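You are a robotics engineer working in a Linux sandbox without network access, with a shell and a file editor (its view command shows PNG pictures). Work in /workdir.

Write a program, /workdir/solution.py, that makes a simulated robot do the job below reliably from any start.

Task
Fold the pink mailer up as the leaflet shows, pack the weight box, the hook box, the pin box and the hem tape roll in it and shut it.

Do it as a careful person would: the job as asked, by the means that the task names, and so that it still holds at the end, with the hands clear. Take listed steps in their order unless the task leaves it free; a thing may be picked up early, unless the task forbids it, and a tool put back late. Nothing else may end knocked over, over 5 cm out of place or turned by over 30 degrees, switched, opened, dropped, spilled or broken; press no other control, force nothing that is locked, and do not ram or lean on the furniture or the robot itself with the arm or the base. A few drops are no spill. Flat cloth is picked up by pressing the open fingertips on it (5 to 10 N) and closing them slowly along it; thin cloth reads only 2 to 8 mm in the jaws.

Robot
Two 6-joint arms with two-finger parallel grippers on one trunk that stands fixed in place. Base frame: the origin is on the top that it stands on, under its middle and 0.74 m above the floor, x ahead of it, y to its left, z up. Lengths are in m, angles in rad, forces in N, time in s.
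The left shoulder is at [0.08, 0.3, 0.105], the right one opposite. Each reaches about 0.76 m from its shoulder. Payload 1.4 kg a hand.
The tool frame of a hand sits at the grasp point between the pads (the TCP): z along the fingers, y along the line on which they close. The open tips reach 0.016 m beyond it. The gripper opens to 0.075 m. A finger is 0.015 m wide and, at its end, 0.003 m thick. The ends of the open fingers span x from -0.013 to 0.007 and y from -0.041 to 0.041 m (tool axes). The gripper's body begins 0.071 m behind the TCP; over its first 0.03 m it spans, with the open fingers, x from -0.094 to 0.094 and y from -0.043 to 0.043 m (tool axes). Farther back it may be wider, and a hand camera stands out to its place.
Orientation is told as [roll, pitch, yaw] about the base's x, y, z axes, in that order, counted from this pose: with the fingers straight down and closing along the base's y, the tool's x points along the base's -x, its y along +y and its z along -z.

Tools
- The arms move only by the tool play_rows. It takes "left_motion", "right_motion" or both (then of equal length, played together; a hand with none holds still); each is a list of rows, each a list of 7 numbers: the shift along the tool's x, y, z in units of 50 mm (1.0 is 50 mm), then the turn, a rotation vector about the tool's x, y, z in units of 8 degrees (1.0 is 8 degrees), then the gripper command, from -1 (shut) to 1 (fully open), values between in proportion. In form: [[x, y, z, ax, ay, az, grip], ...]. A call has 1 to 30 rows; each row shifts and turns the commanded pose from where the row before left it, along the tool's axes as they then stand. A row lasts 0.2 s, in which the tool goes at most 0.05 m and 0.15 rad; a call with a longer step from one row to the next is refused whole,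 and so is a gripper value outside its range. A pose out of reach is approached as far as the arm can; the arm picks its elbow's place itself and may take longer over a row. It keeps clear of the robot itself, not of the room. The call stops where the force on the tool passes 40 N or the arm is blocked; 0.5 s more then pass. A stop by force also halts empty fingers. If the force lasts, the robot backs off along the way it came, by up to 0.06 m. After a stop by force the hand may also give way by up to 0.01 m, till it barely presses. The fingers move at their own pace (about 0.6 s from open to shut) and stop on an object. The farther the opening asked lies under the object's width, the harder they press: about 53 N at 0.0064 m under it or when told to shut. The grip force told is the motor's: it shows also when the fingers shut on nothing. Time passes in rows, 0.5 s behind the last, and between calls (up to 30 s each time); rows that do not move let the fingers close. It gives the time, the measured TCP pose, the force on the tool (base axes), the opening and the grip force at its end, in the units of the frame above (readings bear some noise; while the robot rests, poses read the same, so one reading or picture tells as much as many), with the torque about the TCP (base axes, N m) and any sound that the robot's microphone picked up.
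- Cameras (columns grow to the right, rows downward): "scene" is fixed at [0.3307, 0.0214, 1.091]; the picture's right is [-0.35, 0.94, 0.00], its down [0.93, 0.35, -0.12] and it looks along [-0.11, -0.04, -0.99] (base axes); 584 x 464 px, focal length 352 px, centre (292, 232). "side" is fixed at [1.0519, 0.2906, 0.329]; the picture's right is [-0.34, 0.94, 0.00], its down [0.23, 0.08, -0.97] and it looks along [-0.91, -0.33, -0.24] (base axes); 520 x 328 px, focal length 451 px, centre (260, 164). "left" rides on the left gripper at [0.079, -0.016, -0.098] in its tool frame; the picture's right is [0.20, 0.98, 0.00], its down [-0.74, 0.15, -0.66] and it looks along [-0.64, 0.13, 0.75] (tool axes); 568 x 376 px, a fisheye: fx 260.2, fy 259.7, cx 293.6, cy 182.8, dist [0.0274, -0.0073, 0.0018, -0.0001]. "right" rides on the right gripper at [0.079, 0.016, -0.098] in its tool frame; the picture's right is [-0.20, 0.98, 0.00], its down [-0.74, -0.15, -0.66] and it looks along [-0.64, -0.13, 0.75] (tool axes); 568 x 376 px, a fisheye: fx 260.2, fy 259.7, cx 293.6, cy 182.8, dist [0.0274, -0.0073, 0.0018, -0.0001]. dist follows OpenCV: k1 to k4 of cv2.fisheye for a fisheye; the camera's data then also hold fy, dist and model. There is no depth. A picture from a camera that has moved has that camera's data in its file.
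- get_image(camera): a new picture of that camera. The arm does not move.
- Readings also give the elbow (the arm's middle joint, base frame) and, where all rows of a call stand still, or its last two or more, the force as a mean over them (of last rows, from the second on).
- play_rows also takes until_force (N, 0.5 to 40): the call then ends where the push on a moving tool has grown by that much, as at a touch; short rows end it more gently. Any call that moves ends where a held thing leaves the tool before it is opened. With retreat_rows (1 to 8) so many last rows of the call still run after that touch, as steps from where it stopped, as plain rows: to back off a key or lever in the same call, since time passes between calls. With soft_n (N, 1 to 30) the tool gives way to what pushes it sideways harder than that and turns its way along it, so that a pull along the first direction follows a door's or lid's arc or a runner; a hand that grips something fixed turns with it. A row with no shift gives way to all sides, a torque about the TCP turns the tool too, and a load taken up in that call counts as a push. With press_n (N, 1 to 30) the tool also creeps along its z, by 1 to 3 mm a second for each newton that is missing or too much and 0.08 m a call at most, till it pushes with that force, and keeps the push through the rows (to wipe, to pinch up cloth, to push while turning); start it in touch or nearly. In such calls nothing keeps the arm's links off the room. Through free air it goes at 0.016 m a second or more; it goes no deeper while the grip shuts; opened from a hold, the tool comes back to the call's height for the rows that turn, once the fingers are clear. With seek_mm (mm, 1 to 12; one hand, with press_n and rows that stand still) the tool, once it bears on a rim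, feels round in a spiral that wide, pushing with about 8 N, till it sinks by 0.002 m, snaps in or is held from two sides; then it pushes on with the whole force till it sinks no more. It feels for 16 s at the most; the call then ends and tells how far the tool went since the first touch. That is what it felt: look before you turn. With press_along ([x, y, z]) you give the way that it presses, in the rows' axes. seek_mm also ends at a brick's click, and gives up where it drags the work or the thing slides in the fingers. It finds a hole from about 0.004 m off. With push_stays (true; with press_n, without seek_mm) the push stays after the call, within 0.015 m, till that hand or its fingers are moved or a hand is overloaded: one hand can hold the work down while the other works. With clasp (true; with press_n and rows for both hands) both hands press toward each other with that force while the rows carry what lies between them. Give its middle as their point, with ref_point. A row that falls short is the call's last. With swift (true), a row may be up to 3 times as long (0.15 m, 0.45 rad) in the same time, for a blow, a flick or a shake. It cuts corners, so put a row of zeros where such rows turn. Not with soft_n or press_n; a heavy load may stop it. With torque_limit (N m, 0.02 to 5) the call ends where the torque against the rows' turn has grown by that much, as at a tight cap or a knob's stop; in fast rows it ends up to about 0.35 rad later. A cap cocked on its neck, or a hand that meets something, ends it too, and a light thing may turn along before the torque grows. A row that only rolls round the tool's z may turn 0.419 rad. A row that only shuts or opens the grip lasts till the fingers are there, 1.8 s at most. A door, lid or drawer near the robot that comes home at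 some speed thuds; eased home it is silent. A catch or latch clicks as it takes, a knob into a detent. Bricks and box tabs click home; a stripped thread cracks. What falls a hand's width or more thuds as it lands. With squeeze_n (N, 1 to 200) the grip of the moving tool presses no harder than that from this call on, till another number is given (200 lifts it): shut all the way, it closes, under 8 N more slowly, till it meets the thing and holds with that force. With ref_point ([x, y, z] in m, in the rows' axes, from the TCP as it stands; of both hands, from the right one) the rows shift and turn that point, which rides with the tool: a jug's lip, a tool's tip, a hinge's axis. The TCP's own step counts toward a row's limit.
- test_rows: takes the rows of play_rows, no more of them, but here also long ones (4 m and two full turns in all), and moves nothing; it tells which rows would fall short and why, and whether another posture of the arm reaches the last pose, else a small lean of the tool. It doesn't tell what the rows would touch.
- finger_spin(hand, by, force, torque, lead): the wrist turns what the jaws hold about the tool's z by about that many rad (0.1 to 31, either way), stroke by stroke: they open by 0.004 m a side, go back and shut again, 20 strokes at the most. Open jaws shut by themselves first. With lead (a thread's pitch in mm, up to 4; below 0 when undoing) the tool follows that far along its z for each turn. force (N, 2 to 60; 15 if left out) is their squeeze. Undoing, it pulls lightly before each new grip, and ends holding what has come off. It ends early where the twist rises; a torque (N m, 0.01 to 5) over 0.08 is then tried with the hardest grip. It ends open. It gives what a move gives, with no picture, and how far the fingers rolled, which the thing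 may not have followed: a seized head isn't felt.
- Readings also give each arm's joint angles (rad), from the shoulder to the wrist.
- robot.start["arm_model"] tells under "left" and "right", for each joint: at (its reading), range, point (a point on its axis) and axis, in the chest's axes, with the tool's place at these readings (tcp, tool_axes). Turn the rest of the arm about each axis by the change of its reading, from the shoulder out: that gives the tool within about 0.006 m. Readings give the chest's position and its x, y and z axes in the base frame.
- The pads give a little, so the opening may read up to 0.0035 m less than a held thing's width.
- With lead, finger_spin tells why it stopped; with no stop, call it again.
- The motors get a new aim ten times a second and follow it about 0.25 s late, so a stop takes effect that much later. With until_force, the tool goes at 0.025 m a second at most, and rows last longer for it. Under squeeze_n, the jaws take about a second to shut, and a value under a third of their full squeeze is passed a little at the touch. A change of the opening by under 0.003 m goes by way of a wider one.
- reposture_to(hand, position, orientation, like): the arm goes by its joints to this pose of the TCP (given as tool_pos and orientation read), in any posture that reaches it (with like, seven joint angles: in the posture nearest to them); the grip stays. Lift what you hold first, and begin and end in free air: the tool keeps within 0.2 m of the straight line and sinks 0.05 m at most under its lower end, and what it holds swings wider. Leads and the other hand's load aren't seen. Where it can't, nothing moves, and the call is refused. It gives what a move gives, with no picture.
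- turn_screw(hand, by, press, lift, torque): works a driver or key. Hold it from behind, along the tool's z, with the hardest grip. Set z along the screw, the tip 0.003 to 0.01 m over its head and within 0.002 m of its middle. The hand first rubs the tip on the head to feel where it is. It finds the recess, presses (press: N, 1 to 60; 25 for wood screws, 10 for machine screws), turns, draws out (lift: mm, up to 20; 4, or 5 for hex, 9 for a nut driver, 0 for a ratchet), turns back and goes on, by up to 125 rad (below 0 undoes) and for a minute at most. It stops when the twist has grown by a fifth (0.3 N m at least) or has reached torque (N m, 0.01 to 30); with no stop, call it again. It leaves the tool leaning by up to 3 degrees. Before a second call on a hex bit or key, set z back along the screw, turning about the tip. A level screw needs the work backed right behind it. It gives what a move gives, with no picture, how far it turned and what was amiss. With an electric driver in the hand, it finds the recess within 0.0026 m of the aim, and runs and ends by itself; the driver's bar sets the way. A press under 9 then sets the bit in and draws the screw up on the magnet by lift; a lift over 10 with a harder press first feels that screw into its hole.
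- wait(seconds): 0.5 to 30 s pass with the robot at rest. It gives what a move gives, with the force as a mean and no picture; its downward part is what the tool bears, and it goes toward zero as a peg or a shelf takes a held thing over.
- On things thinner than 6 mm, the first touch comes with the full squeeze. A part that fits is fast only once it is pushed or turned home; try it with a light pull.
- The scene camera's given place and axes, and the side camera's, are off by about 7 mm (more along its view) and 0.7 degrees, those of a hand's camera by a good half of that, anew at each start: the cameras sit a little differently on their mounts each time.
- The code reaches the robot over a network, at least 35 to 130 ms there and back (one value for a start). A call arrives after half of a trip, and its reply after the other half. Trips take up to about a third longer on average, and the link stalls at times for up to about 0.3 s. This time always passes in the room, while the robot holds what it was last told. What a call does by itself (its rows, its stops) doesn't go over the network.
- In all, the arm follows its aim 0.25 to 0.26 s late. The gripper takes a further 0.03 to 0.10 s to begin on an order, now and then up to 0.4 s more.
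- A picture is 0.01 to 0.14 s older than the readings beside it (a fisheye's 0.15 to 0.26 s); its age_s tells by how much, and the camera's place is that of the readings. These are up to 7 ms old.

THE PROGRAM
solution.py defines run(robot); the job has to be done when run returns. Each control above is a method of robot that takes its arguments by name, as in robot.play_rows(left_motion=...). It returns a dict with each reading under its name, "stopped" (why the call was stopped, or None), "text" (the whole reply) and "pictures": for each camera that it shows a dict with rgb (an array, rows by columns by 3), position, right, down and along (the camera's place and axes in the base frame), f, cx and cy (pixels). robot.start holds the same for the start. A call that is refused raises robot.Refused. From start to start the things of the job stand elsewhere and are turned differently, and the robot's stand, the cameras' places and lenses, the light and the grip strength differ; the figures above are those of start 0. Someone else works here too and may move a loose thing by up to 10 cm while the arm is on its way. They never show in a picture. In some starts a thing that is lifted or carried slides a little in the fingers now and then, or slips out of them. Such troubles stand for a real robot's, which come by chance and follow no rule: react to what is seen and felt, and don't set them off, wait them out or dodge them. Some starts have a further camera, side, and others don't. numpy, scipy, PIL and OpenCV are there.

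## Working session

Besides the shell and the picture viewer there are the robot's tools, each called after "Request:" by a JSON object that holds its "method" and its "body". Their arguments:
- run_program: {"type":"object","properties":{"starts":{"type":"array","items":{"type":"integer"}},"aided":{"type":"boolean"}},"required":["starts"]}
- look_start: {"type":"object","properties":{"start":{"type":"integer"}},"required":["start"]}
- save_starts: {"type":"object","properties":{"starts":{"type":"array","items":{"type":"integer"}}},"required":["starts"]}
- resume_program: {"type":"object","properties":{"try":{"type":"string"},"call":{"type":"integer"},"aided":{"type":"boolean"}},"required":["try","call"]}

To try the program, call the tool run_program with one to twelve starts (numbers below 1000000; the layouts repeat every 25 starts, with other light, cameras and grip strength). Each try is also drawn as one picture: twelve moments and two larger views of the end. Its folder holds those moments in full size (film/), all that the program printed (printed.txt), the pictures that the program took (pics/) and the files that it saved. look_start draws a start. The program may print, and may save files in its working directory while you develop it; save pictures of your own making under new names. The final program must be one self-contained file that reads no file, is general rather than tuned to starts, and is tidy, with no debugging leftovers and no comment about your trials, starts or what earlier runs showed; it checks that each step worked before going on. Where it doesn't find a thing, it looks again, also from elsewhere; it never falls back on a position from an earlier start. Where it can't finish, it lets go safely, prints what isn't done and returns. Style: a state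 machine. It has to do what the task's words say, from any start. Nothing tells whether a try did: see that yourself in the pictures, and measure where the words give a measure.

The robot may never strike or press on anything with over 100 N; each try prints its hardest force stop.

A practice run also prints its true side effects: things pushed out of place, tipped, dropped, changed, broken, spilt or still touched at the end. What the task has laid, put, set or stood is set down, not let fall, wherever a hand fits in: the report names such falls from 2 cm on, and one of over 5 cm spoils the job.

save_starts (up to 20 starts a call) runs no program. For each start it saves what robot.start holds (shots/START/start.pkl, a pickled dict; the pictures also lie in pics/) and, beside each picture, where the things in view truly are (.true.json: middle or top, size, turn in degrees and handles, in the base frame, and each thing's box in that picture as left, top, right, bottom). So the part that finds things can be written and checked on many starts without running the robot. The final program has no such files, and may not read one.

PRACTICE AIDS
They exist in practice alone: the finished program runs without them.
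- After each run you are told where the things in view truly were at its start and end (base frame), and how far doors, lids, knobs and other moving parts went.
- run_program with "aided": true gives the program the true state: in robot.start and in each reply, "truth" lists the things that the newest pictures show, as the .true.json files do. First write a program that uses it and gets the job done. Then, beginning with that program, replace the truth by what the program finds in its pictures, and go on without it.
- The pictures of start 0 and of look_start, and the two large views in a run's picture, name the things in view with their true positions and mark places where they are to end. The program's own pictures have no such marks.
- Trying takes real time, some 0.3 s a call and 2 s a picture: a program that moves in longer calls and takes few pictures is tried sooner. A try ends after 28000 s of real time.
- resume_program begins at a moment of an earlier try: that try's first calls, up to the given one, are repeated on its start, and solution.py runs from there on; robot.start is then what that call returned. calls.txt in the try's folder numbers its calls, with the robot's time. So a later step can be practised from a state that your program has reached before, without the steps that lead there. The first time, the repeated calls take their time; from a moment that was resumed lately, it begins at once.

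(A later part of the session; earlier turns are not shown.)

```bash
cd /workdir/src; cat g_job.py
```

```text
# ---------------------------------------------------------------- the job

WATCH_POSE = {side: Frame(lean(60 * m, 40, -100 * m), (340, -290 * m, 200)) for side, m in MIRROR.items()}
REGRIP = 60.0
DWELL = 8.0


class Job:
    def __init__(self, robot):
        self.rig = Rig(robot)
        self.eyes = Eyes(self.rig)
        self.mailer = self.edge = self.tray = self.hold = None
        self.outcomes, self.fixed = [], {}
        self.notions, self.packed, self.locked = {}, [], []
        self.last_held, self.stations = None, {}
        self.surveyed = self.swept = False

    @property
    def shape(self):
        return self.mailer.moved(Frame())

    @property
    def room(self):
        return [(self.edge, vec(-2000, 0, -100), vec(2000, 2000, 0)), self.tray] + FEET

    def angle(self, crease):
        return self.mailer.angles[crease]

    def go(self, side, pose, gap=0.0):
        self.eyes.inform_arm(side)
        self.rig.travel(side, pose, gap, self.room + self.mailer.blocks())

    def park(self, side):
        if np.linalg.norm(self.rig.told[side].pose.p - WATCH_POSE[side].p) > 5:
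            self.go(side, WATCH_POSE[side], self.rig.told[side].gap)

    def withdraw(self, side, distance=40.0):
        told = self.rig.told[side]
        self.rig.move(side, [Aim(told.pose, told.gap), Aim(backed(side, told.pose, distance), told.gap, 20)])

    def stroke(self, stages, alike=False):
        """The way through the stages from where the mailer lies, clear of the other arm as it stands."""
        stroke = Stroke(self.rig, stages, self.mailer.frame, self.room, self.rig.balls(OTHER[stages[0].side]), alike)
        print('   stroke', stroke.side, round(stroke.cost), stroke.note)  #DEV
        return stroke

    def refer(self, side, aims, panel='floor'):
        """Look with a hand's camera, and return its aims carried along to where a panel is now seen."""
        before = self.mailer.panel_frames()[panel]
        self.look(side)
        change = self.mailer.panel_frames()[panel] @ before.inverse()
        if max(np.linalg.norm(change(aim.pose.p) - aim.pose.p) for aim in aims) > 30:
            raise Trouble('the mailer has moved')
        return [aim.moved(change) for aim in aims]

    def enter(self, side, aims, panel='floor'):
        """Bring a hand to the first aim of a stroke; returns the aims as the hand's camera corrects them from there."""
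        self.go(side, aims[0].pose, aims[0].gap)
        return self.refer(side, aims, panel)

    def press(self, side, aims):
        """Set the shut fingertips down at the first of some aims and bear on the card; returns the corrected aims."""
        _, *aims = self.enter(side, [Aim(Frame(p=EZ * 21) @ aims[0].pose, 0)] + aims)
        down = Frame(p=-EZ * 8) @ aims[0].pose
        self.rig.move(side, [Aim(down, 0, SLOW), Aim(down, 0, SLOW, aims[0].push[2] * EZ)])
        return aims

    # ---- looking

    def viewpoints(self, side, count=6):
        """Hand poses, as unlike each other as may be, from which the camera sees much of the blank."""
        random, rim = self.rig.random, card_rims(self.mailer)
        axes = ANY_AXES[random.integers(len(ANY_AXES), size=2500)]
        places = random.uniform((140, -200, 80), (400, 200, 180), (len(axes), 3))
        joints, room = solve_joints(side, axes, places)
        joints = joints[room > 0.25]
        things, robot = self.rig.clearance(side, joints, FULL_GAP, self.room, self.rig.balls(OTHER[side]))
        joints = joints[(things > 55) & (robot > 65)]
        showing = np.array([self.eyes.showing(side, tool_frame(side, q), rim) for q in joints])
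        joints = joints[showing > np.percentile(showing, 60)] * vec(2, 1, 1, 1, 1, 0.7)
        chosen = [self.rig.joints(side) * vec(2, 1, 1, 1, 1, 0.7)]
        for _ in range(count):
            chosen.append(joints[np.linalg.norm(joints[:, None] - chosen, axis=2).min(1).argmax()])
        return [tool_frame(side, q / vec(2, 1, 1, 1, 1, 0.7)) for q in sorted(chosen[1:], key=lambda q: q[5])]

    def survey(self):
        """Find the blank, learn from it how the cameras and joints err, and then find the table's edge and the tray."""
        scenes, views = [self.eyes.take('scene')], []
        found = self.eyes.search(scenes[0], Mailer(Frame(p=EX * 250)), range(0, 360, 8), 550)
        self.mailer = self.eyes.fit(scenes, [found], np.r_[12, 12, 5, [0] * len(CREASES)])
        self.edge = find_edge(scenes, self.mailer.frame)
        self.tray = Frame(), vec(-800, -800, 0), vec(800, 800, 26)
        for side in SIDES:
            for number, pose in enumerate(self.viewpoints(side)):
                self.rig.travel(side, pose, FULL_GAP, self.room, 40)
                self.rig.rest()
                views.append(self.eyes.take(side))
                if side == 'left' and number % 2:
                    scenes.append(self.eyes.take('scene'))
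            self.rig.travel(side, WATCH_POSE[side], FULL_GAP, self.room, 40)
        scenes.append(self.eyes.take('scene'))
        if self.eyes.moved(scenes[0], scenes[-1], self.mailer):
            raise Trouble('the blank has moved')
        self.mailer = self.eyes.calibrate(scenes[:1] + views, self.mailer)
        for scene in scenes[1:]:
            scene.place = scenes[0].place
        self.edge = find_edge(scenes, self.mailer.frame)
        self.survey_tray(scenes)
        self.surveyed = True

    def survey_tray(self, scenes):
        self.tray = find_tray(scenes), -np.r_[TRAY_SIZE, 200] / 2, np.r_[TRAY_SIZE, 52] / 2
        for name in NOTIONS.keys() - self.packed:
            self.spot(name, scenes, self.tray[0].p, 150)

    def expect(self, angles):
        """Note a fold that is about to be made; it may come off wholly, in part or not at all."""
        self.outcomes = [{name: share * angle + (1 - share) * self.angle(name) for name, angle in angles.items()}
                         for share in (1, 0.5, 0)]

    def look(self, *hands, shift=8.0, loose=()):
        """Bring what is known of the mailer up to date, with the scene camera and those of both hands or of one.

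        `loose` creases may have sprung back.
        """
        known, outcomes, self.outcomes = self.mailer.folded(self.fixed), self.outcomes or [{}], []
        guesses = [known.folded(angles) for angles in outcomes]
        doubts = [20 if name in outcomes[0] or name in loose else 1.2 if name in self.fixed
                  else 5 if abs(known.angles[name]) > 10 else 3 for name in CREASES]
        contents = [np.r_[known.frame(vec(x, y, 14)), 22] for x in range(-66, 67, 22) for y in (-32, 0, 32) if self.packed]
        pictures = [self.eyes.take('scene', contents)] + [self.eyes.take(side) for side in hands or SIDES]
        self.mailer = self.eyes.track(pictures, guesses, np.r_[shift, shift, shift / 2.5, doubts])
        for picture in pictures[1:]:
            self.eyes.inform_arm(picture.camera, self.eyes.stray(picture))

    def inside(self, point):
        """Whether a point lies over the box's floor."""
        return (np.abs(self.mailer.frame.local(point)[:2]) < (HALF_LENGTH, HALF_WIDTH)).all()

    def standing(self, point):
        """The point dropped onto what is under it."""
        on_tray = (np.abs(self.tray[0].local(point)[:2]) < self.tray[2][:2]).all()
        return np.r_[point[:2], TRAY_FLOOR if on_tray else CARD if self.inside(point) else 0]

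    def spot(self, name, pictures, near, reach):
        """Note where a thing stands, if the pictures show it within reach of a point."""
        frame = NOTIONS[name].find(pictures, self.standing(near), reach)
        if frame is not None and self.standing(frame.p)[2] != frame.p[2]:
            frame = NOTIONS[name].find(pictures, self.standing(frame.p), 20)
        if frame is not None:
            self.notions[name] = frame
        return frame is not None

    def hunt(self, name, side):
        """Look for a thing with a hand's camera and with the scene's, from one place after another."""
        tray, box = self.tray[0].p, self.mailer.frame.p
        for place in [self.last_held] * (self.last_held is not None) + [tray, (tray + box) / 2, box]:
            away = place - BASE[side]
            heading, reach = np.degrees(np.arctan2(away[1], away[0])), np.clip(np.linalg.norm(away) - 110, 220, 370)
            self.go(side, Frame(lean(heading, 12, heading + 180), BASE[side] + unit(away) * reach + EZ * 175), FULL_GAP)
            if self.spot(name, [self.eyes.take(side)], place, 170) or self.spot(name, [self.eyes.take('scene')], place, 330):
                return
        raise Trouble(f'the {name} is not to be seen')

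    # ---- where to work

    def crowding(self, centres, yaw, packing=False):
        """How badly the mailer would fit at each centre: clear of the tray and the robot, and safe on the table.

        For `packing`, a hand needs room over the tray, and a lane between the lid and its arm's foot.
        """
        turned, shape = Frame.flat(0, 0, yaw), self.shape
        points = turned(shape.rim_points()) + centres[:, None]
        raised = points[:, points[0, :, 2] > 6]
        robot = np.minimum(np.linalg.norm(raised[..., :2], axis=-1).min(1) - POST_RADIUS, block_gaps(raised, 0, FEET))
        tray = block_gaps(points * [1, 1, not packing], 35 * packing, [self.tray])
        inside = np.min([self.edge.local(centres + turned(point))[:, 1] - least
                         for point, least in ((vec(0, -20, 0), 36), (shape.balance(), 32), (vec(0, HALF_WIDTH, 0), 4))], 0)
        lane = np.linalg.norm((centres + turned(vec(-137, 110, 0)) - BASE['left']), axis=1) if packing else np.inf
        handle = np.linalg.norm(centres + turned(vec(0, -HALF_WIDTH, 0)), axis=1)
        return (shortfall(robot, 28, 3) + shortfall(tray, 14, 2.5 + 2 * packing) + shortfall(inside, 0, 2)
                + shortfall(lane, 410, 14) + shortfall(handle, 145, 5))

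    def station(self, usual, tasks, packing=False):
        """The place, near the usual one, where the hands have most room; and the strokes of the first task there.

        A task is the worker's stages, whether it takes the same choice in each, and the holder's stages.
        """
        here = self.mailer.frame
        grid = np.mgrid[-100:101:20, -160:161:20, 0:1].reshape(3, -1).T + vec(*usual[:2], 0)
        yaws = usual[2] + np.arange(-60, 61, 15)
        places = np.vstack([[*here.p[:2], usual[2] + wrap(here.yaw - usual[2])]] + [grid + EZ * yaw for yaw in yaws])
        priors = np.hstack([self.crowding(here.p[None], here.yaw, packing) / 2]
                           + [self.crowding(grid, yaw, packing) for yaw in yaws])
        priors[1:] += 8 + (((places[1:] - usual) / vec(35, 45, 15)) ** 2).sum(1)
        hopes, best = priors.copy(), (np.inf,)
        for tried in range(160):
            k = hopes.argmin()
            if best[0] < hopes[k] + 12 * len(tasks) + 4 * max(0, tried - 50):
                break
            frame, strokes = Frame.flat(*places[k]) if k else here, []
            try:
                for stages, alike, holding in tasks:
                    strokes.append(Stroke(self.rig, stages, frame, self.room, None, alike))
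                    if holding and priors[k] + strokes[-1].cost < best[0]:
                        strokes.append(Stroke(self.rig, holding, frame, self.room, strokes[-1].balls(), True))
                cost = sum(stroke.cost for stroke in strokes)
            except Trouble:
                cost = np.inf
            best = min(best, (priors[k] + cost, frame, strokes), key=lambda choice: choice[0])
            near = np.maximum(0, 1 - np.linalg.norm((places - places[k]) / vec(55, 55, 30), axis=1))
            hopes = np.maximum(hopes, priors + min(cost, 0.7 * best[0], 150) * near)
            hopes[k] = np.inf
        if best[0] > 500:
            raise Trouble('there is no room for the hands')
        print('   station', tried, round(best[0]), best[1].p[:2], round(best[1].yaw % 360), [round(s.cost) for s in best[2]])  #DEV
        return best[1], *best[2][:2]

    def way_to(self, goal):
        """Places through which the mailer can slide and turn to a goal."""
        start = self.mailer.frame
        if goal is start:
            return [start]
        sweep = (goal.yaw - start.yaw + 120) % 360 - 120
        count = int(max(abs(sweep) / 15, np.linalg.norm(goal.p - start.p) / 40)) + 2
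        yaws = start.yaw + np.linspace(0, sweep, count)[1:-1]
        grid = np.mgrid[-140:141:10, -140:141:10, 0:1].reshape(3, -1).T + goal.p
        grid = grid[self.edge.local(grid)[:, 1] > 34]
        costs = [self.crowding(grid, yaw) + ((grid - goal.p) ** 2).sum(1) / 120 ** 2 for yaw in yaws]
        chain, _ = cheapest_chain([start.p[None]] + [grid] * len(yaws) + [goal.p[None]],
                                  [np.zeros(1), *costs, np.zeros(1)], 1 / 25)
        print('   way', round(_))  #DEV
        return [start] + [Frame.flat(*grid[k, :2], yaw) for k, yaw in zip(chain[1:], yaws)] + [goal]

    # ---- holding and carrying

    def take_hold(self, side, grip):
        """Pinch a panel and bring it to the grip's slope."""
        pose = grip.found(self.mailer)
        _, aim = self.enter(side, [Aim(backed(side, pose, 48), grip.wide), Aim(pose, grip.wide, 12)], grip.panel)
        pose = at_tip(pose.R, aim.pose(TIP))
        self.rig.move(side, [Aim(pose, grip.wide, 12)] + [Aim(pose, gap) for gap in (grip.wide - 15, 20, 10, 0, 0)], loose=True)
        self.hold = (side, grip)
        if 'ear' not in grip.panel:
            self.rig.move(side, [Aim(self.mailer.frame @ grip.pose, 0, 6)], loose=True)
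        if self.rig.gap(side) < 1:
            raise Trouble(f'the fingers missed the {grip.panel}')
        if 'ear' not in grip.panel:
            self.mailer = self.mailer.folded(grip.angles)
        self.look(shift=12)

    def carry(self, frames):
        side = self.hold[0]
        held = self.mailer.frame.inverse() @ self.rig.told[side].pose
        raised = [Aim(Frame(p=EZ * 2) @ frame @ held, 0, 18) for frame in frames]
        self.rig.move(side, raised + [Aim(frames[-1] @ held, 0)])
        self.mailer = self.mailer.moved(frames[-1])

    def let_go(self):
        if self.hold:
            (side, grip), self.hold = self.hold, None
            pose = self.rig.told[side].pose
            self.rig.move(side, [Aim(pose, 0)] + [Aim(pose, 40)] * 3 + [Aim(backed(side, pose, 50), 40, 20)])
            self.look(loose=[grip.panel, 'lid'] if 'tuck' in grip.panel else [grip.panel] * (grip.panel not in self.fixed))

    def legs(self, grips, frames, last_side, others):
        """Holds and the stretches of the way that they carry, with few changes of grip.

        The last hold may be asked to be a given hand's, and to keep clear of the other arm's postures.
        """
        holds = [(side, grip) for side in SIDES for grip in grips]
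        stages = [gripping(side, grips, self.shape) for side in SIDES]
        costs = [np.hstack([stage.rate(self.rig, frame, self.room)[1] for stage in stages]) for frame in frames]
        ahead = np.hstack([stage.rate(self.rig, frames[-1], self.room, others)[1]
< truncated lines 277-505 >
...d, OVER @ place @ grip, grip.local(notion.outline()), notion.width, blocks)
        way = Stroke(self.rig, stages, Frame(), self.room, self.rig.balls(OTHER[side]), steadiness=3)
        print('   carry', round(way.cost), [round(aim.pose(TIP)[2]) for aim in way.aims])  #DEV
        return [Aim(aim.pose, notion.shut, 15) for aim in way.aims]

    def lower(self, name, side, grip, place):
        """Lower a thing that hangs above a place in the mailer's frame, and make sure that it is still in the fingers."""
        notion = NOTIONS[name]
        self.look(side)
        down = self.mailer.frame @ place @ grip
        if np.linalg.norm((OVER @ down).p - self.rig.told[side].pose.p) > 25:
            self.go(side, OVER @ down, notion.shut)
        self.run(side, [Aim(OVER @ down, notion.shut), Aim(Frame(p=EZ * 10) @ down, notion.shut, 12),
                        Aim(down, notion.shut, SLOW)])
        if abs(self.rig.gap(side) - notion.width) > 5:
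            raise Slipped(f'the {name} has left the fingers')

    def transfer(self, name, side, place):
        """Pick a thing up and set it down at a place in the mailer's frame; if the way is barred, put it back."""
        notion = NOTIONS[name]
        grip, pose = self.approach(name, side, self.mailer.frame @ place)
        way = self.carrying_way(name, side, pose, grip, self.mailer.frame @ place)
        self.pick_up(name, side, pose)
        try:
            self.run(side, way)
            self.lower(name, side, grip, place)
        except Trouble as trouble:
            here = self.rig.pose(side)
            self.last_held = here(TIP) * [1, 1, 0]
            if not isinstance(trouble, Slipped) and abs(self.rig.gap(side) - notion.width) < 5:
                nearest = np.argmin([np.linalg.norm((aim.pose.p - here.p)[:2]) for aim in way])
                self.run(side, way[nearest::-1] + [Aim(pose, notion.shut, SLOW)])
                self.last_held = pose(TIP) * [1, 1, 0]
            raise
        down = self.rig.told[side].pose
        self.rig.move(side, [Aim(down, notion.width + 6)] * 3 + [Aim(OVER @ down, notion.width + 6, 14)])
        self.notions[name], self.last_held = self.mailer.frame @ place, None

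    def pack(self, name, side='left'):
        self.let_go()
        self.park(OTHER[side])
        if name not in self.notions:
            self.hunt(name, side)
        if not self.inside(self.notions[name].p):
            if self.choose_grip(name, side, self.mailer.frame @ NOTIONS[name].place)[0] > 150:
                self.transfer(name, side, self.mailer.frame.inverse() @ self.halfway(name, side))
            self.transfer(name, side, NOTIONS[name].place)
            self.spot(name, [self.eyes.take(side)], self.notions[name].p, 130)
        if not self.inside(self.notions[name].p):
            raise Trouble(f'the {name} has not stayed in the box')
        del self.notions[name]
        self.packed.append(name)

    def make_room(self, side='left'):
        self.run(side, self.enter(side, self.stroke(sweep_stages(side, self.shape), True).aims))
        self.swept = True
        self.look()

    # ---- shutting

    def move_box(self, purpose, usual, tasks):
        """Slide the folded box to where the tasks can be done, unless they can where it stands."""
        goal, *_ = self.station(usual, tasks, purpose == 'packing')
        if goal is not self.mailer.frame:
            self.bring(self.handle(goal), goal)
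        self.let_go()
        self.stations[purpose] = goal

    def handle(self, goal):
        """The grips on that wall of the folded box by which it is best slid to a goal."""
        def cost(grips, handicap):
            rated = [[gripping(side, grips, self.shape).rate(self.rig, frame, self.room)[1] for frame in (self.mailer.frame, goal)]
                     for side in SIDES]
            return np.sum(rated, 1).min() + handicap - REGRIP * bool(self.hold and self.hold[1] in grips)

        print('   handle', [np.round(cost(*c)).item() for c in ((END_GRIPS['left'], 0), (END_GRIPS['right'], 20), (FRONT_GRIPS, 40))])  #DEV
        return min((END_GRIPS['left'], 0), (END_GRIPS['right'], 20), (FRONT_GRIPS, 40), key=lambda choice: cost(*choice))[0]

    def stands_for(self, purpose):
        """Whether the box is still about where it was to be set for a purpose."""
        if purpose not in self.stations:
            return False
        off = self.stations[purpose].inverse() @ self.mailer.frame
        return np.linalg.norm(off.p) < 55 and abs(off.yaw) < 22

    def move_to_pack(self):
        with suppress(Trouble):
            self.survey_tray([self.eyes.take('scene')])
        tasks = [(placing_stages('left', notion, notion.place, self.shape.blocks()), True, None) for notion in NOTIONS.values()]
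        self.move_box('packing', vec(255, -20, 240), tasks + [(sweep_stages('left', self.shape), True, None)])

    def move_to_finish(self):
        """Set the box where the lid's remaining folds can be made; it creeps toward its front with each wing."""
        open_wings = [side for side in SIDES if self.angle(f'{side} lid wing') < 50]
        later = self.shape.folded(dict.fromkeys(WINGS, 88)).moved(Frame(p=-EY * 11 * len(open_wings)))
        tasks = [shut_stages(later.folded(CREASED), 'right')] + [self.tuck_holding(OTHER[side]) for side in open_wings]
        if self.angle('tuck flap') < 35:
            tasks.append(tuck_stages(later, 'right'))
        self.move_box('shutting', vec(275, 0, 270), [(stages, True, None) for stages in tasks])

    def handier(self, stages_of):
        """The hand that has more room for a stroke on the lid; if neither has enough, the box is set elsewhere first."""
        self.let_go()
        costs = dict.fromkeys(SIDES, np.inf)
        for side, handicap in zip(SIDES, (200, 0)):
            with suppress(Trouble):
                stroke = Stroke(self.rig, stages_of(self.shape, side), self.mailer.frame, self.room, None, True)
                costs[side] = handicap + stroke.cost
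        print('   handier', {side: np.round(cost).item() for side, cost in costs.items()})  #DEV
        if min(costs.values()) < 1200:
            return min(costs, key=costs.get)
        self.move_to_finish()
        return 'right'

    def tuck_holding(self, side):
        return [finding(side, TUCK_GRIPS[side], self.shape), gripping(side, TUCK_GRIPS[side], self.shape)]

    def fold_wing(self, side):
        holder = OTHER[side]
        self.let_go()
        self.park(side)
        shape = self.shape.folded(TUCK_GRIPS[holder][0].angles)
        work = Stroke(self.rig, wing_stages(shape, side), self.mailer.frame, self.room)
        hold = Stroke(self.rig, self.tuck_holding(holder), self.mailer.frame, self.room, work.balls(), True)
        print('   hold', round(hold.cost), hold.note)  #DEV
        self.take_hold(holder, TUCK_GRIPS[holder][hold.chain[0]])
        self.rig.move(holder, [Aim(self.rig.told[holder].pose, 0, push=-EZ * 7)])
        self.look()
        held, push = self.rig.pose(holder), self.rig.push_for(holder, self.rig.lag(holder)) - EZ * 7
        wing = f'{side} lid wing'
        angles = wing_angles(self.angle(wing))
        _, *aims = self.enter(side, self.stroke(wing_stages(self.shape, side)).aims, 'lid')
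        for number, angle in enumerate(angles):
            aim = aims.pop(0)
            self.expect({wing: angle})
            self.rig.follow([{side: aim, holder: Aim(held, 0, push=push - aim.push / 2)}], holder, 4)
            if number % 2 and number < len(angles) - 1:
                aims = self.refer(side, aims, 'lid')
        self.rig.rest(4)
        for aim in aims:
            self.together({side: aim, holder: Aim(held, 0, push=push)})
        self.outcomes = [{wing: angle} for angle in (88, 44, 0)]
        self.look()

    def crease_tuck(self):
        side = self.handier(tuck_stages)
        self.park(OTHER[side])
        aims = self.stroke(tuck_stages(self.shape, side), True).aims
        first = self.shape.folded(dict(zip(('lid', 'tuck flap'), TUCK_STOPS[0]))).moved(self.mailer.frame)
        shift = (self.mailer.panel_frames()['tuck flap'] @ first.panel_frames()['tuck flap'].inverse())(aims[0].pose(TIP))
        pose = at_tip(aims[0].pose.R, shift)
        before = self.mailer.frame
        _, pinch = self.enter(side, [Aim(backed(side, pose, 48), 40), Aim(pose, 40, 12)], 'tuck flap')
        pose, aims = at_tip(pose.R, pinch.pose(TIP)), [aim.moved(self.mailer.frame @ before.inverse()) for aim in aims]
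        self.rig.move(side, [Aim(pose, 40, 12)] + [Aim(pose, gap) for gap in (20, 10, 0, 0)])
        if self.rig.gap(side) < 1:
            raise Trouble('the fingers missed the tuck flap')
        self.expect(CREASED)
        self.run(side, [Aim(aim.pose, 0, 8, aim.push) for aim in aims[:-1]])
        last = aims[-2].pose
        self.rig.move(side, [Aim(last, 0)] + [Aim(last, 36)] * 3 + aims[-1:])
        self.look(shift=12)

    def shut(self):
        """One hand leads the tuck flap in and presses the lid home; the other keeps the box from sliding away."""
        side = self.handier(shut_stages)
        holder, count = OTHER[side], len(TUCKING) + len(HOMING)
        self.park(holder)
        work = self.stroke(shut_stages(self.shape, side), True)
        before, first = self.mailer.frame, work.aims[0]
        aims = self.enter(side, [Aim(reachable(side, first.pose.R, first.pose(TIP) + EZ * 24), first.gap)] + work.aims)
        self.run(side, aims[1:-count])
        self.mailer = self.mailer.folded(dict(zip(('lid', 'tuck flap'), LOWERING[-1])))
        self.look(loose=('lid', 'tuck flap'))
        aims = [aim.moved(self.mailer.frame @ before.inverse()) for aim in work.aims]
        hold = Stroke(self.rig, backstop_stages(self.shape, holder), self.mailer.frame, self.room,
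                      work.balls(slice(-count - 1, None)))
        print('   backstop', round(hold.cost), hold.note)  #DEV
        near, behind = self.enter(holder, hold.aims)
        self.run(holder, [Aim(behind.pose, 0, 6)])
        self.expect({'lid': 91, 'tuck flap': 88})
        stages = [{side: Aim(aim.pose, aim.gap, 5, aim.push), holder: Aim(behind.pose, 0, 5, -aim.push * [0.7, 0.7, 0])}
                  for aim in aims[-count:]]
        self.rig.follow(stages[:-2])
        for stage in stages[-2:]:
            self.together(stage)
        self.rig.rest(DWELL)
        self.together({side: Aim(Frame(p=EZ * 30) @ aims[-1].pose, aims[-1].gap), holder: near})
        self.look()

    def clear_hands(self):
        """Let go of whatever is held, draw both hands back and bring them to where they watch."""
        self.hold = None
        for side in SIDES:
            told = self.rig.told[side]
            if np.linalg.norm(told.pose.p - WATCH_POSE[side].p) > 40:
                self.rig.move(side, [Aim(told.pose, told.gap)] + [Aim(told.pose, min(FULL_GAP, self.rig.gap(side) + 24))] * 3,
                              loose=True, squeeze_n=200)
                self.withdraw(side, 50)
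        self.look(shift=20, loose=('front wall', 'back wall', 'lid'))
        for side in SIDES:
            self.park(side)
        self.look()

    def recover(self):
        """Clear the hands, trying anew if an arm is held up on its way."""
        for _ in range(3 * (self.tray is not None)):
            with suppress(Trouble):
                return self.clear_hands()


# ---------------------------------------------------------------- the state machine

class State:
    """A step of the job: how to do it, how to tell that it is done, and the earlier steps that must still hold."""

    def __init__(self, name, act, done, needs=()):
        self.name, self.act, self.done, self.needs = name, act, done, needs
        self.tries = 0


def states_of(job):
    def folded(crease, least):
        return lambda: job.angle(crease) >= least

    def ear(side, wall, usual):
        name = f'{side} {wall} ear'
        return State(f'fold in the {name}', lambda: job.fold_ear(name, usual),
                     lambda: side in job.locked or job.angle(name) >= 62)

    def flap(side, usual):
        return State(f'roll in the {side} wall', lambda: job.fold_flap(side, usual), lambda: side in job.locked,
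                     [f'fold in the {end} {wall} ear' for end in SIDES for wall in ('front', 'back')])

    def packing(name):
        return State(f'pack the {name}', lambda: job.pack(name), lambda: name in job.packed, ['set the box near the tray'])

    def wing(side):
        name = f'{side} lid wing'
        return State(f'fold the {name}', lambda: job.fold_wing(side),
                     lambda: job.angle(name) >= (70 if job.angle('tuck flap') < 35 else 50), ['set the box between the arms'])

    return [
        State('survey the table', job.survey, lambda: job.surveyed),
        State('fold up the front wall', job.raise_front_wall, folded('front wall', 72)),
        State('fold up the back wall', job.raise_back_wall, folded('back wall', 52)),
        ear('right', 'front', vec(240, -55, 275)), ear('right', 'back', vec(230, -55, 270)),
        ear('left', 'front', vec(250, -75, 270)), ear('left', 'back', vec(250, -75, 270)),
        flap('left', vec(250, -85, 270)), flap('right', vec(230, 10, 285)),
        State('set the box near the tray', job.move_to_pack, lambda: job.stands_for('packing')),
        packing('weight box'), packing('hook box'),
        State('push the first two boxes back', job.make_room, lambda: job.swept),
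        packing('pin box'), packing('hem tape roll'),
        State('set the box between the arms', job.move_to_finish, lambda: job.stands_for('shutting')),
        wing('right'), wing('left'),
        State('fold the tuck flap', job.crease_tuck, folded('tuck flap', 35)),
        State('shut the lid', job.shut, lambda: job.angle('lid') >= 84 and job.angle('tuck flap') >= 78,
              ['fold the right lid wing', 'fold the left lid wing', 'fold the tuck flap']),
    ]


def work_through(job, states, most_tries=4):
    """Go from state to state; returns those that are not done."""
    numbers, number = {state.name: number for number, state in enumerate(states)}, 0
    while number < len(states):
        state = states[number]
        lapsed = [numbers[name] for name in state.needs if not states[numbers[name]].done()]
        if state.done():
            number += 1
        elif lapsed:
            number = min(lapsed)
        elif state.tries == most_tries:
            break
        else:
            state.tries += 1
            print(state.name)
            try:
                state.act()
            except Trouble as trouble:
                print(f'  {trouble}')
                job.recover()
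    return states[number:]


def run(robot):
    job = Job(robot)
    try:
        undone = work_through(job, states_of(job))
    finally:
        job.recover()
    print('Not done: ' + '; '.join(state.name for state in undone) if undone else 'The mailer is packed and shut.')
```

```bash
cd /workdir/src; sed -n 270,510p g_job.py
```

```text
        The last hold may be asked to be a given hand's, and to keep clear of the other arm's postures.
        """
        holds = [(side, grip) for side in SIDES for grip in grips]
        stages = [gripping(side, grips, self.shape) for side in SIDES]
        costs = [np.hstack([stage.rate(self.rig, frame, self.room)[1] for stage in stages]) for frame in frames]
        ahead = np.hstack([stage.rate(self.rig, frames[-1], self.room, others)[1]
                           + (0 if last_side in (stage.side, None) else np.inf) for stage in stages])
        choices = []
        for cost in costs[::-1]:
            best = (ahead + cost).argmin()
            changed = REGRIP + ahead[best] + cost[best]
            choices.insert(0, (best, changed < ahead))
            ahead = cost + np.minimum(changed, ahead)
        now, legs = holds.index(self.hold) if self.hold in holds else None, []
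        for frame, (best, change) in zip(frames, choices):
            if legs:
                legs[-1][1].append(frame)
            if now is None or change[now]:
                now = best
            if not legs or legs[-1][0] != holds[now]:
                legs.append((holds[now], [frame]))
        print('   legs', np.round(ahead.min()), [(s, describe(g.pose.R), g.pose(TIP).round().tolist(), len(f)) for (s, g), f in legs])  #DEV
        return legs

    def bring(self, grips, goal, last_side=None, others=None):
        """Slide and turn the mailer to a goal, and keep hold of it."""
        for hold, stretch in self.legs(grips, self.way_to(goal), last_side, others):
            if hold != self.hold:
                self.let_go()
                self.park(OTHER[hold[0]])
                self.take_hold(*hold)
            if len(stretch) > 1:
                self.park(OTHER[hold[0]])
                self.carry(stretch)
                self.look(shift=15)

    # ---- the folds

    def drag_to_edge(self):
        """Slide the blank till the front wall juts out over the table's edge."""
        here, base = self.edge.local(self.mailer.frame.p), self.edge.local(BASE['right'])
        goal = self.edge(vec(max(here[0], base[0] + 207), HALF_WIDTH + 8, 0))
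        for _ in range(4):
            frame = self.mailer.frame
            shift = frame.local(goal)
            if np.linalg.norm(shift) < 9:
                return
            points = BALANCE + unit(shift) * 60 + EZ * CARD + np.outer((0, 1), shift)
            push = unit(shift) * 10 * FRICTION - EZ * 7
            stages = [pressing('left', point, self.shape.blocks(), push) for point in points]
            first, last = self.press('left', self.stroke(stages).aims)
            way, gone = frame.R @ unit(shift), 0.0
            while (goal - self.mailer.frame.p) @ way > 4 and self.mailer.frame.local(first.pose(TIP) + way * gone)[1] > -58:
                stride = min(40, 1.3 * (goal - self.mailer.frame.p) @ way + 3)
                gone += stride
                R = between(first.pose, last.pose, min(1, gone / np.linalg.norm(shift))).R
                self.rig.move('left', [Aim(self.rig.told['left'].pose, 0, push=first.push),
                                       Aim(at_tip(R, first.pose(TIP) + way * gone - EZ * 8), 0, 6, first.push)])
                self.mailer = self.mailer.moved(Frame(p=way * 0.75 * stride) @ self.mailer.frame)
                self.look('right', shift=12)
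            self.rig.move('left', [Aim(self.rig.told['left'].pose, 0, push=-EZ * 3)])
            self.withdraw('left', 30)
            self.look()
        raise Trouble('the blank does not slide to the edge')

    def fold_wall(self, wall):
        """The left hand pins the floor while the right hand pushes the wall over, then presses it down to set it."""
        stages, holding = wall_stages(self.shape, wall)
        self.park('right')
        work = Stroke(self.rig, stages, self.mailer.frame, self.room)
        hold = Stroke(self.rig, [holding], self.mailer.frame, self.room, work.balls(slice(4, -3)))
        print('   press', round(hold.cost), hold.note)  #DEV
        self.press('left', hold.aims)
        aims = self.enter('right', self.stroke(stages).aims)
        self.expect({wall: 70, 'lid': -28} if wall == 'back wall' else {wall: 90, 'left front ear': -35, 'right front ear': -35})
        self.run('right', aims[1:-3])
        self.rig.rest(DWELL)
        self.run('right', aims[-3:])
        self.withdraw('left', 70)
        self.look()

    def raise_front_wall(self):
        self.drag_to_edge()
        self.fold_wall('front wall')

    def raise_back_wall(self):
        stages, holding = wall_stages(self.shape, 'back wall')
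        goal, *_ = self.station(vec(215, -75, 230), [(stages, False, [holding])])
        self.bring(FRONT_GRIPS + STEEP_GRIPS, goal)
        self.let_go()
        self.fold_wall('back wall')

    def fold_ear(self, ear, usual):
        side = ear.split()[0]
        holding = gripping(OTHER[side], FRONT_GRIPS, self.shape)
        goal, work, _ = self.station(usual, [(ear_stages(self.shape, ear), False, [holding])])
        self.bring(FRONT_GRIPS, goal, OTHER[side], work.balls())
        aims = self.enter(side, self.stroke(ear_stages(self.shape, ear)).aims, PANELS[ear].parent)
        self.expect({ear: 88})
        self.run(side, aims[1:-2])
        self.rig.rest(2.5)
        self.run(side, aims[-2:])
        self.look(loose=[PANELS[ear].parent])

    def hold_for_flap(self, side, usual):
        """Hold the box by its far end where a side flap can be rolled in.

        Returns what gives the holder's aim as it rolls the box, and as it lets the back wall yield to the flap's top.
        """
        holder = OTHER[side]
        first = holder not in self.locked
        grips = EAR_GRIPS[holder] if first else END_GRIPS[holder]
        straight = self.shape.folded({'back wall': 91})
        holds = [finding(holder, grips, state, -EZ * PIN) for state in (straight, straight.moved(rolled(side, 10)))]
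        goal, work, hold = self.station(usual, [(flap_stages(straight, side, flap_stops(straight, side)), False, holds)])
        if first and goal is not self.mailer.frame:
            self.bring(FRONT_GRIPS, goal)
            goal = self.mailer.frame
        self.bring([grips[hold.chain[0]]] if first else grips, goal, holder, work.balls())
        mailer, panel = self.mailer, self.hold[1].panel
        held = mailer.panel_frames()[panel].inverse() @ self.rig.told[holder].pose

        def holding(roll=0, yielding=False):
            state = mailer.folded({'back wall': 89 if yielding else 91}).moved(mailer.frame @ rolled(side, roll))
            return Aim(state.panel_frames()[panel] @ held, 0, STEADY, -EZ * (3 if yielding else PIN))

        return holding

    def fold_flap(self, side, usual):
        """Roll a side flap in, going on from as far as it has come."""
        holder, holding, parts = OTHER[side], self.hold_for_flap(side, usual), flap_parts(side)
        self.rig.move(holder, [holding()])
        self.mailer = self.mailer.folded({'back wall': 88.5})
        stops = flap_stops(self.shape, side)
        aims = self.enter(side, self.stroke(flap_stages(self.shape, side, stops)).aims)
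        for stop in stops:
            self.outcomes = [dict(zip(parts, angles)) for angles in FLAP_MISHAPS]
            self.together({side: aims.pop(0), holder: holding(stop[0], stop[2] > 80)})
            if stop == RAISING[-1]:
                self.outcomes = [dict(zip(parts, stop[1:4])), dict(zip(parts, (8, 90, 8)))]
                self.mailer = self.mailer.folded({ear: max(88, self.angle(ear)) for ear in end_parts(side)[3:]})
                aims = self.refer(side, aims)
        self.seat_tabs(side)
        if self.rig.clicks:
            self.locked.append(side)
            self.fixed.update({**dict.fromkeys(end_parts(side), 89.6), 'front wall': 86.5, 'back wall': 88.5})
            self.outcomes, self.rig.clicks = [], 0
        self.look(shift=12)

    def seat_tabs(self, side):
        """With the fingers astride a rolled wall, squeeze it upright, then draw its tabs into their slots.

        The grip for that must be light enough to slide down the outer wall.
        """
        told = self.rig.told[side]
        self.rig.move(side, [Aim(told.pose, gap, SLOW, -EZ) for gap in (*np.arange(told.gap - 8, 8, -5), 6, 6, 6)], loose=True)
        if self.rig.gap(side) > 12.5:
            raise Trouble('the wall does not close up between the fingers')
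        high = Frame(p=EZ * (28 - self.rig.pose(side)(TIP)[2])) @ self.rig.pose(side)
        for squeeze in (10, 7, 11, 5):
            if not self.rig.clicks:
                self.rig.move(side, [Aim(self.rig.pose(side), 16)] * 3 + [Aim(high, 16, 6)], loose=True)
                self.rig.move(side, [Aim(high, 0)] * 6, loose=True, squeeze_n=squeeze)
            if not self.rig.clicks:
                low = Frame(p=-EZ * 8) @ self.rig.pose(side)
                self.rig.move(side, [Aim(low, 0, SLOW, -EZ * force) for force in (6, 12, 16, 16)], loose=True)
        self.rig.move(side, [Aim(self.rig.pose(side), gap) for gap in (0, 22, 22, 22)], loose=True, squeeze_n=200)
        self.withdraw(side, 85)

    def together(self, aims):
        self.rig.play(self.rig.paired_rows(aims), True)

    def run(self, side, aims):
        self.rig.move(side, aims)

    # ---- packing

    def obstacles(self, name):
        """The card and the loose things other than one."""
        return self.mailer.blocks() + [NOTIONS[other].block(place) for other, place in self.notions.items() if other != name]

    def choose_grip(self, name, side, place):
        """How cramped it is at best to pick a thing up and set it at a place; and the turn of its frame and the grip for that."""
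        notion, others, blocks = NOTIONS[name], self.rig.balls(OTHER[side]), self.obstacles(name)
        grips, bare = notion.grips(), [block for block in self.room if block is not self.tray]
        placing = sum(stage.rate(self.rig, Frame(), self.room, others)[1]
                      for stage in placing_stages(side, notion, place, blocks))
        turns = [Frame.flat(0, 0, yaw) for yaw in range(0, 360, 20 if notion.round else 180)]
        picking = [hand_stage(side, [self.notions[name] @ turned @ grip for grip in grips], blocks, notion.wide)
                   .rate(self.rig, Frame(), bare, others)[1] for turned in turns]
        costs = np.array(picking) + placing + [(grip.R[2, 0] * 4) ** 2 for grip in grips]
        turned, grip = np.unravel_index(costs.argmin(), costs.shape)
        print('   grip', name, costs.min().round(), describe(self.notions[name].R @ turns[turned].R @ grips[grip].R))  #DEV
        return costs.min(), turns[turned], grips[grip]

    def halfway(self, name, side):
        """A free place on the table, in easy reach, at which a thing can be gripped anew."""
        here, base = self.notions[name], BASE[side]
        swings = [about(EZ, degrees) for degrees in range(-40, 41, 10)]
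        places = [Frame(R @ here.R, base + R @ unit((here.p - base) * [1, 1, 0]) * reach)
                  for R in swings for reach in range(240, 400, 25)]
        centres = np.array([place.p for place in places])
        gaps = np.minimum(block_gaps(centres[:, None] * [1, 1, 0] + np.outer((15, 60, 120), EZ), 0,
                                     self.obstacles(name) + self.room[1:]), self.edge.local(centres)[:, 1])
        return places[(np.minimum(gaps, 90) - np.linalg.norm(centres - here.p, axis=1) / 20).argmax()]

    def approach(self, name, side, place):
        """Bring the open hand over a thing, going after it if it has moved; returns the grip and the pose for it."""
        for _ in range(3):
            cost, turned, grip = self.choose_grip(name, side, place)
            if cost > 400:
                raise Trouble(f'the {name} is out of reach')
            expected = self.notions.pop(name) @ turned
            self.go(side, backed(side, expected @ grip, 60), NOTIONS[name].wide)
            if not self.spot(name, [self.eyes.take(side)], expected.p, 120):
                raise Trouble(f'the {name} is no longer where it was')
            off = expected.inverse() @ self.notions[name]
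            swing = 0 if NOTIONS[name].round else wrap(2 * off.yaw) / 2
            print('   seen', off.p, round(swing), round(NOTIONS[name].score, 2))  #DEV
            if np.linalg.norm(off.p) < 15 and abs(swing) < 15:
                return grip, expected @ Frame(about(EZ, swing), off.p) @ grip
        raise Trouble(f'the hand does not get over the {name}')

    def pick_up(self, name, side, pose):
        notion = NOTIONS[name]
        self.rig.move(side, [Aim(backed(side, pose, 30), notion.wide), Aim(pose, notion.wide, 8)] + [Aim(pose, notion.shut)] * 4)
        self.last_held = self.notions.pop(name).p
        if abs(self.rig.gap(side) - notion.width) > 5:
            raise Trouble(f'the fingers missed the {name}')

    def carrying_way(self, name, side, pose, grip, place):
        """Aims that carry a thing, low and slowly, from where it is gripped to above a place."""
        notion, lifted = NOTIONS[name], reachable(side, pose.R, pose(TIP) + EZ * 36)
        blocks = self.obstacles(name) + self.mailer.halo(WINGS + ('lid', 'tuck flap'), 14)
        stages = carrying_stages(side, lifted, OVER @ place @ grip, grip.local(notion.outline()), notion.width, blocks)
        way = Stroke(self.rig, stages, Frame(), self.room, self.rig.balls(OTHER[side]), steadiness=3)
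        print('   carry', round(way.cost), [round(aim.pose(TIP)[2]) for aim in way.aims])  #DEV
        return [Aim(aim.pose, notion.shut, 15) for aim in way.aims]

    def lower(self, name, side, grip, place):
```

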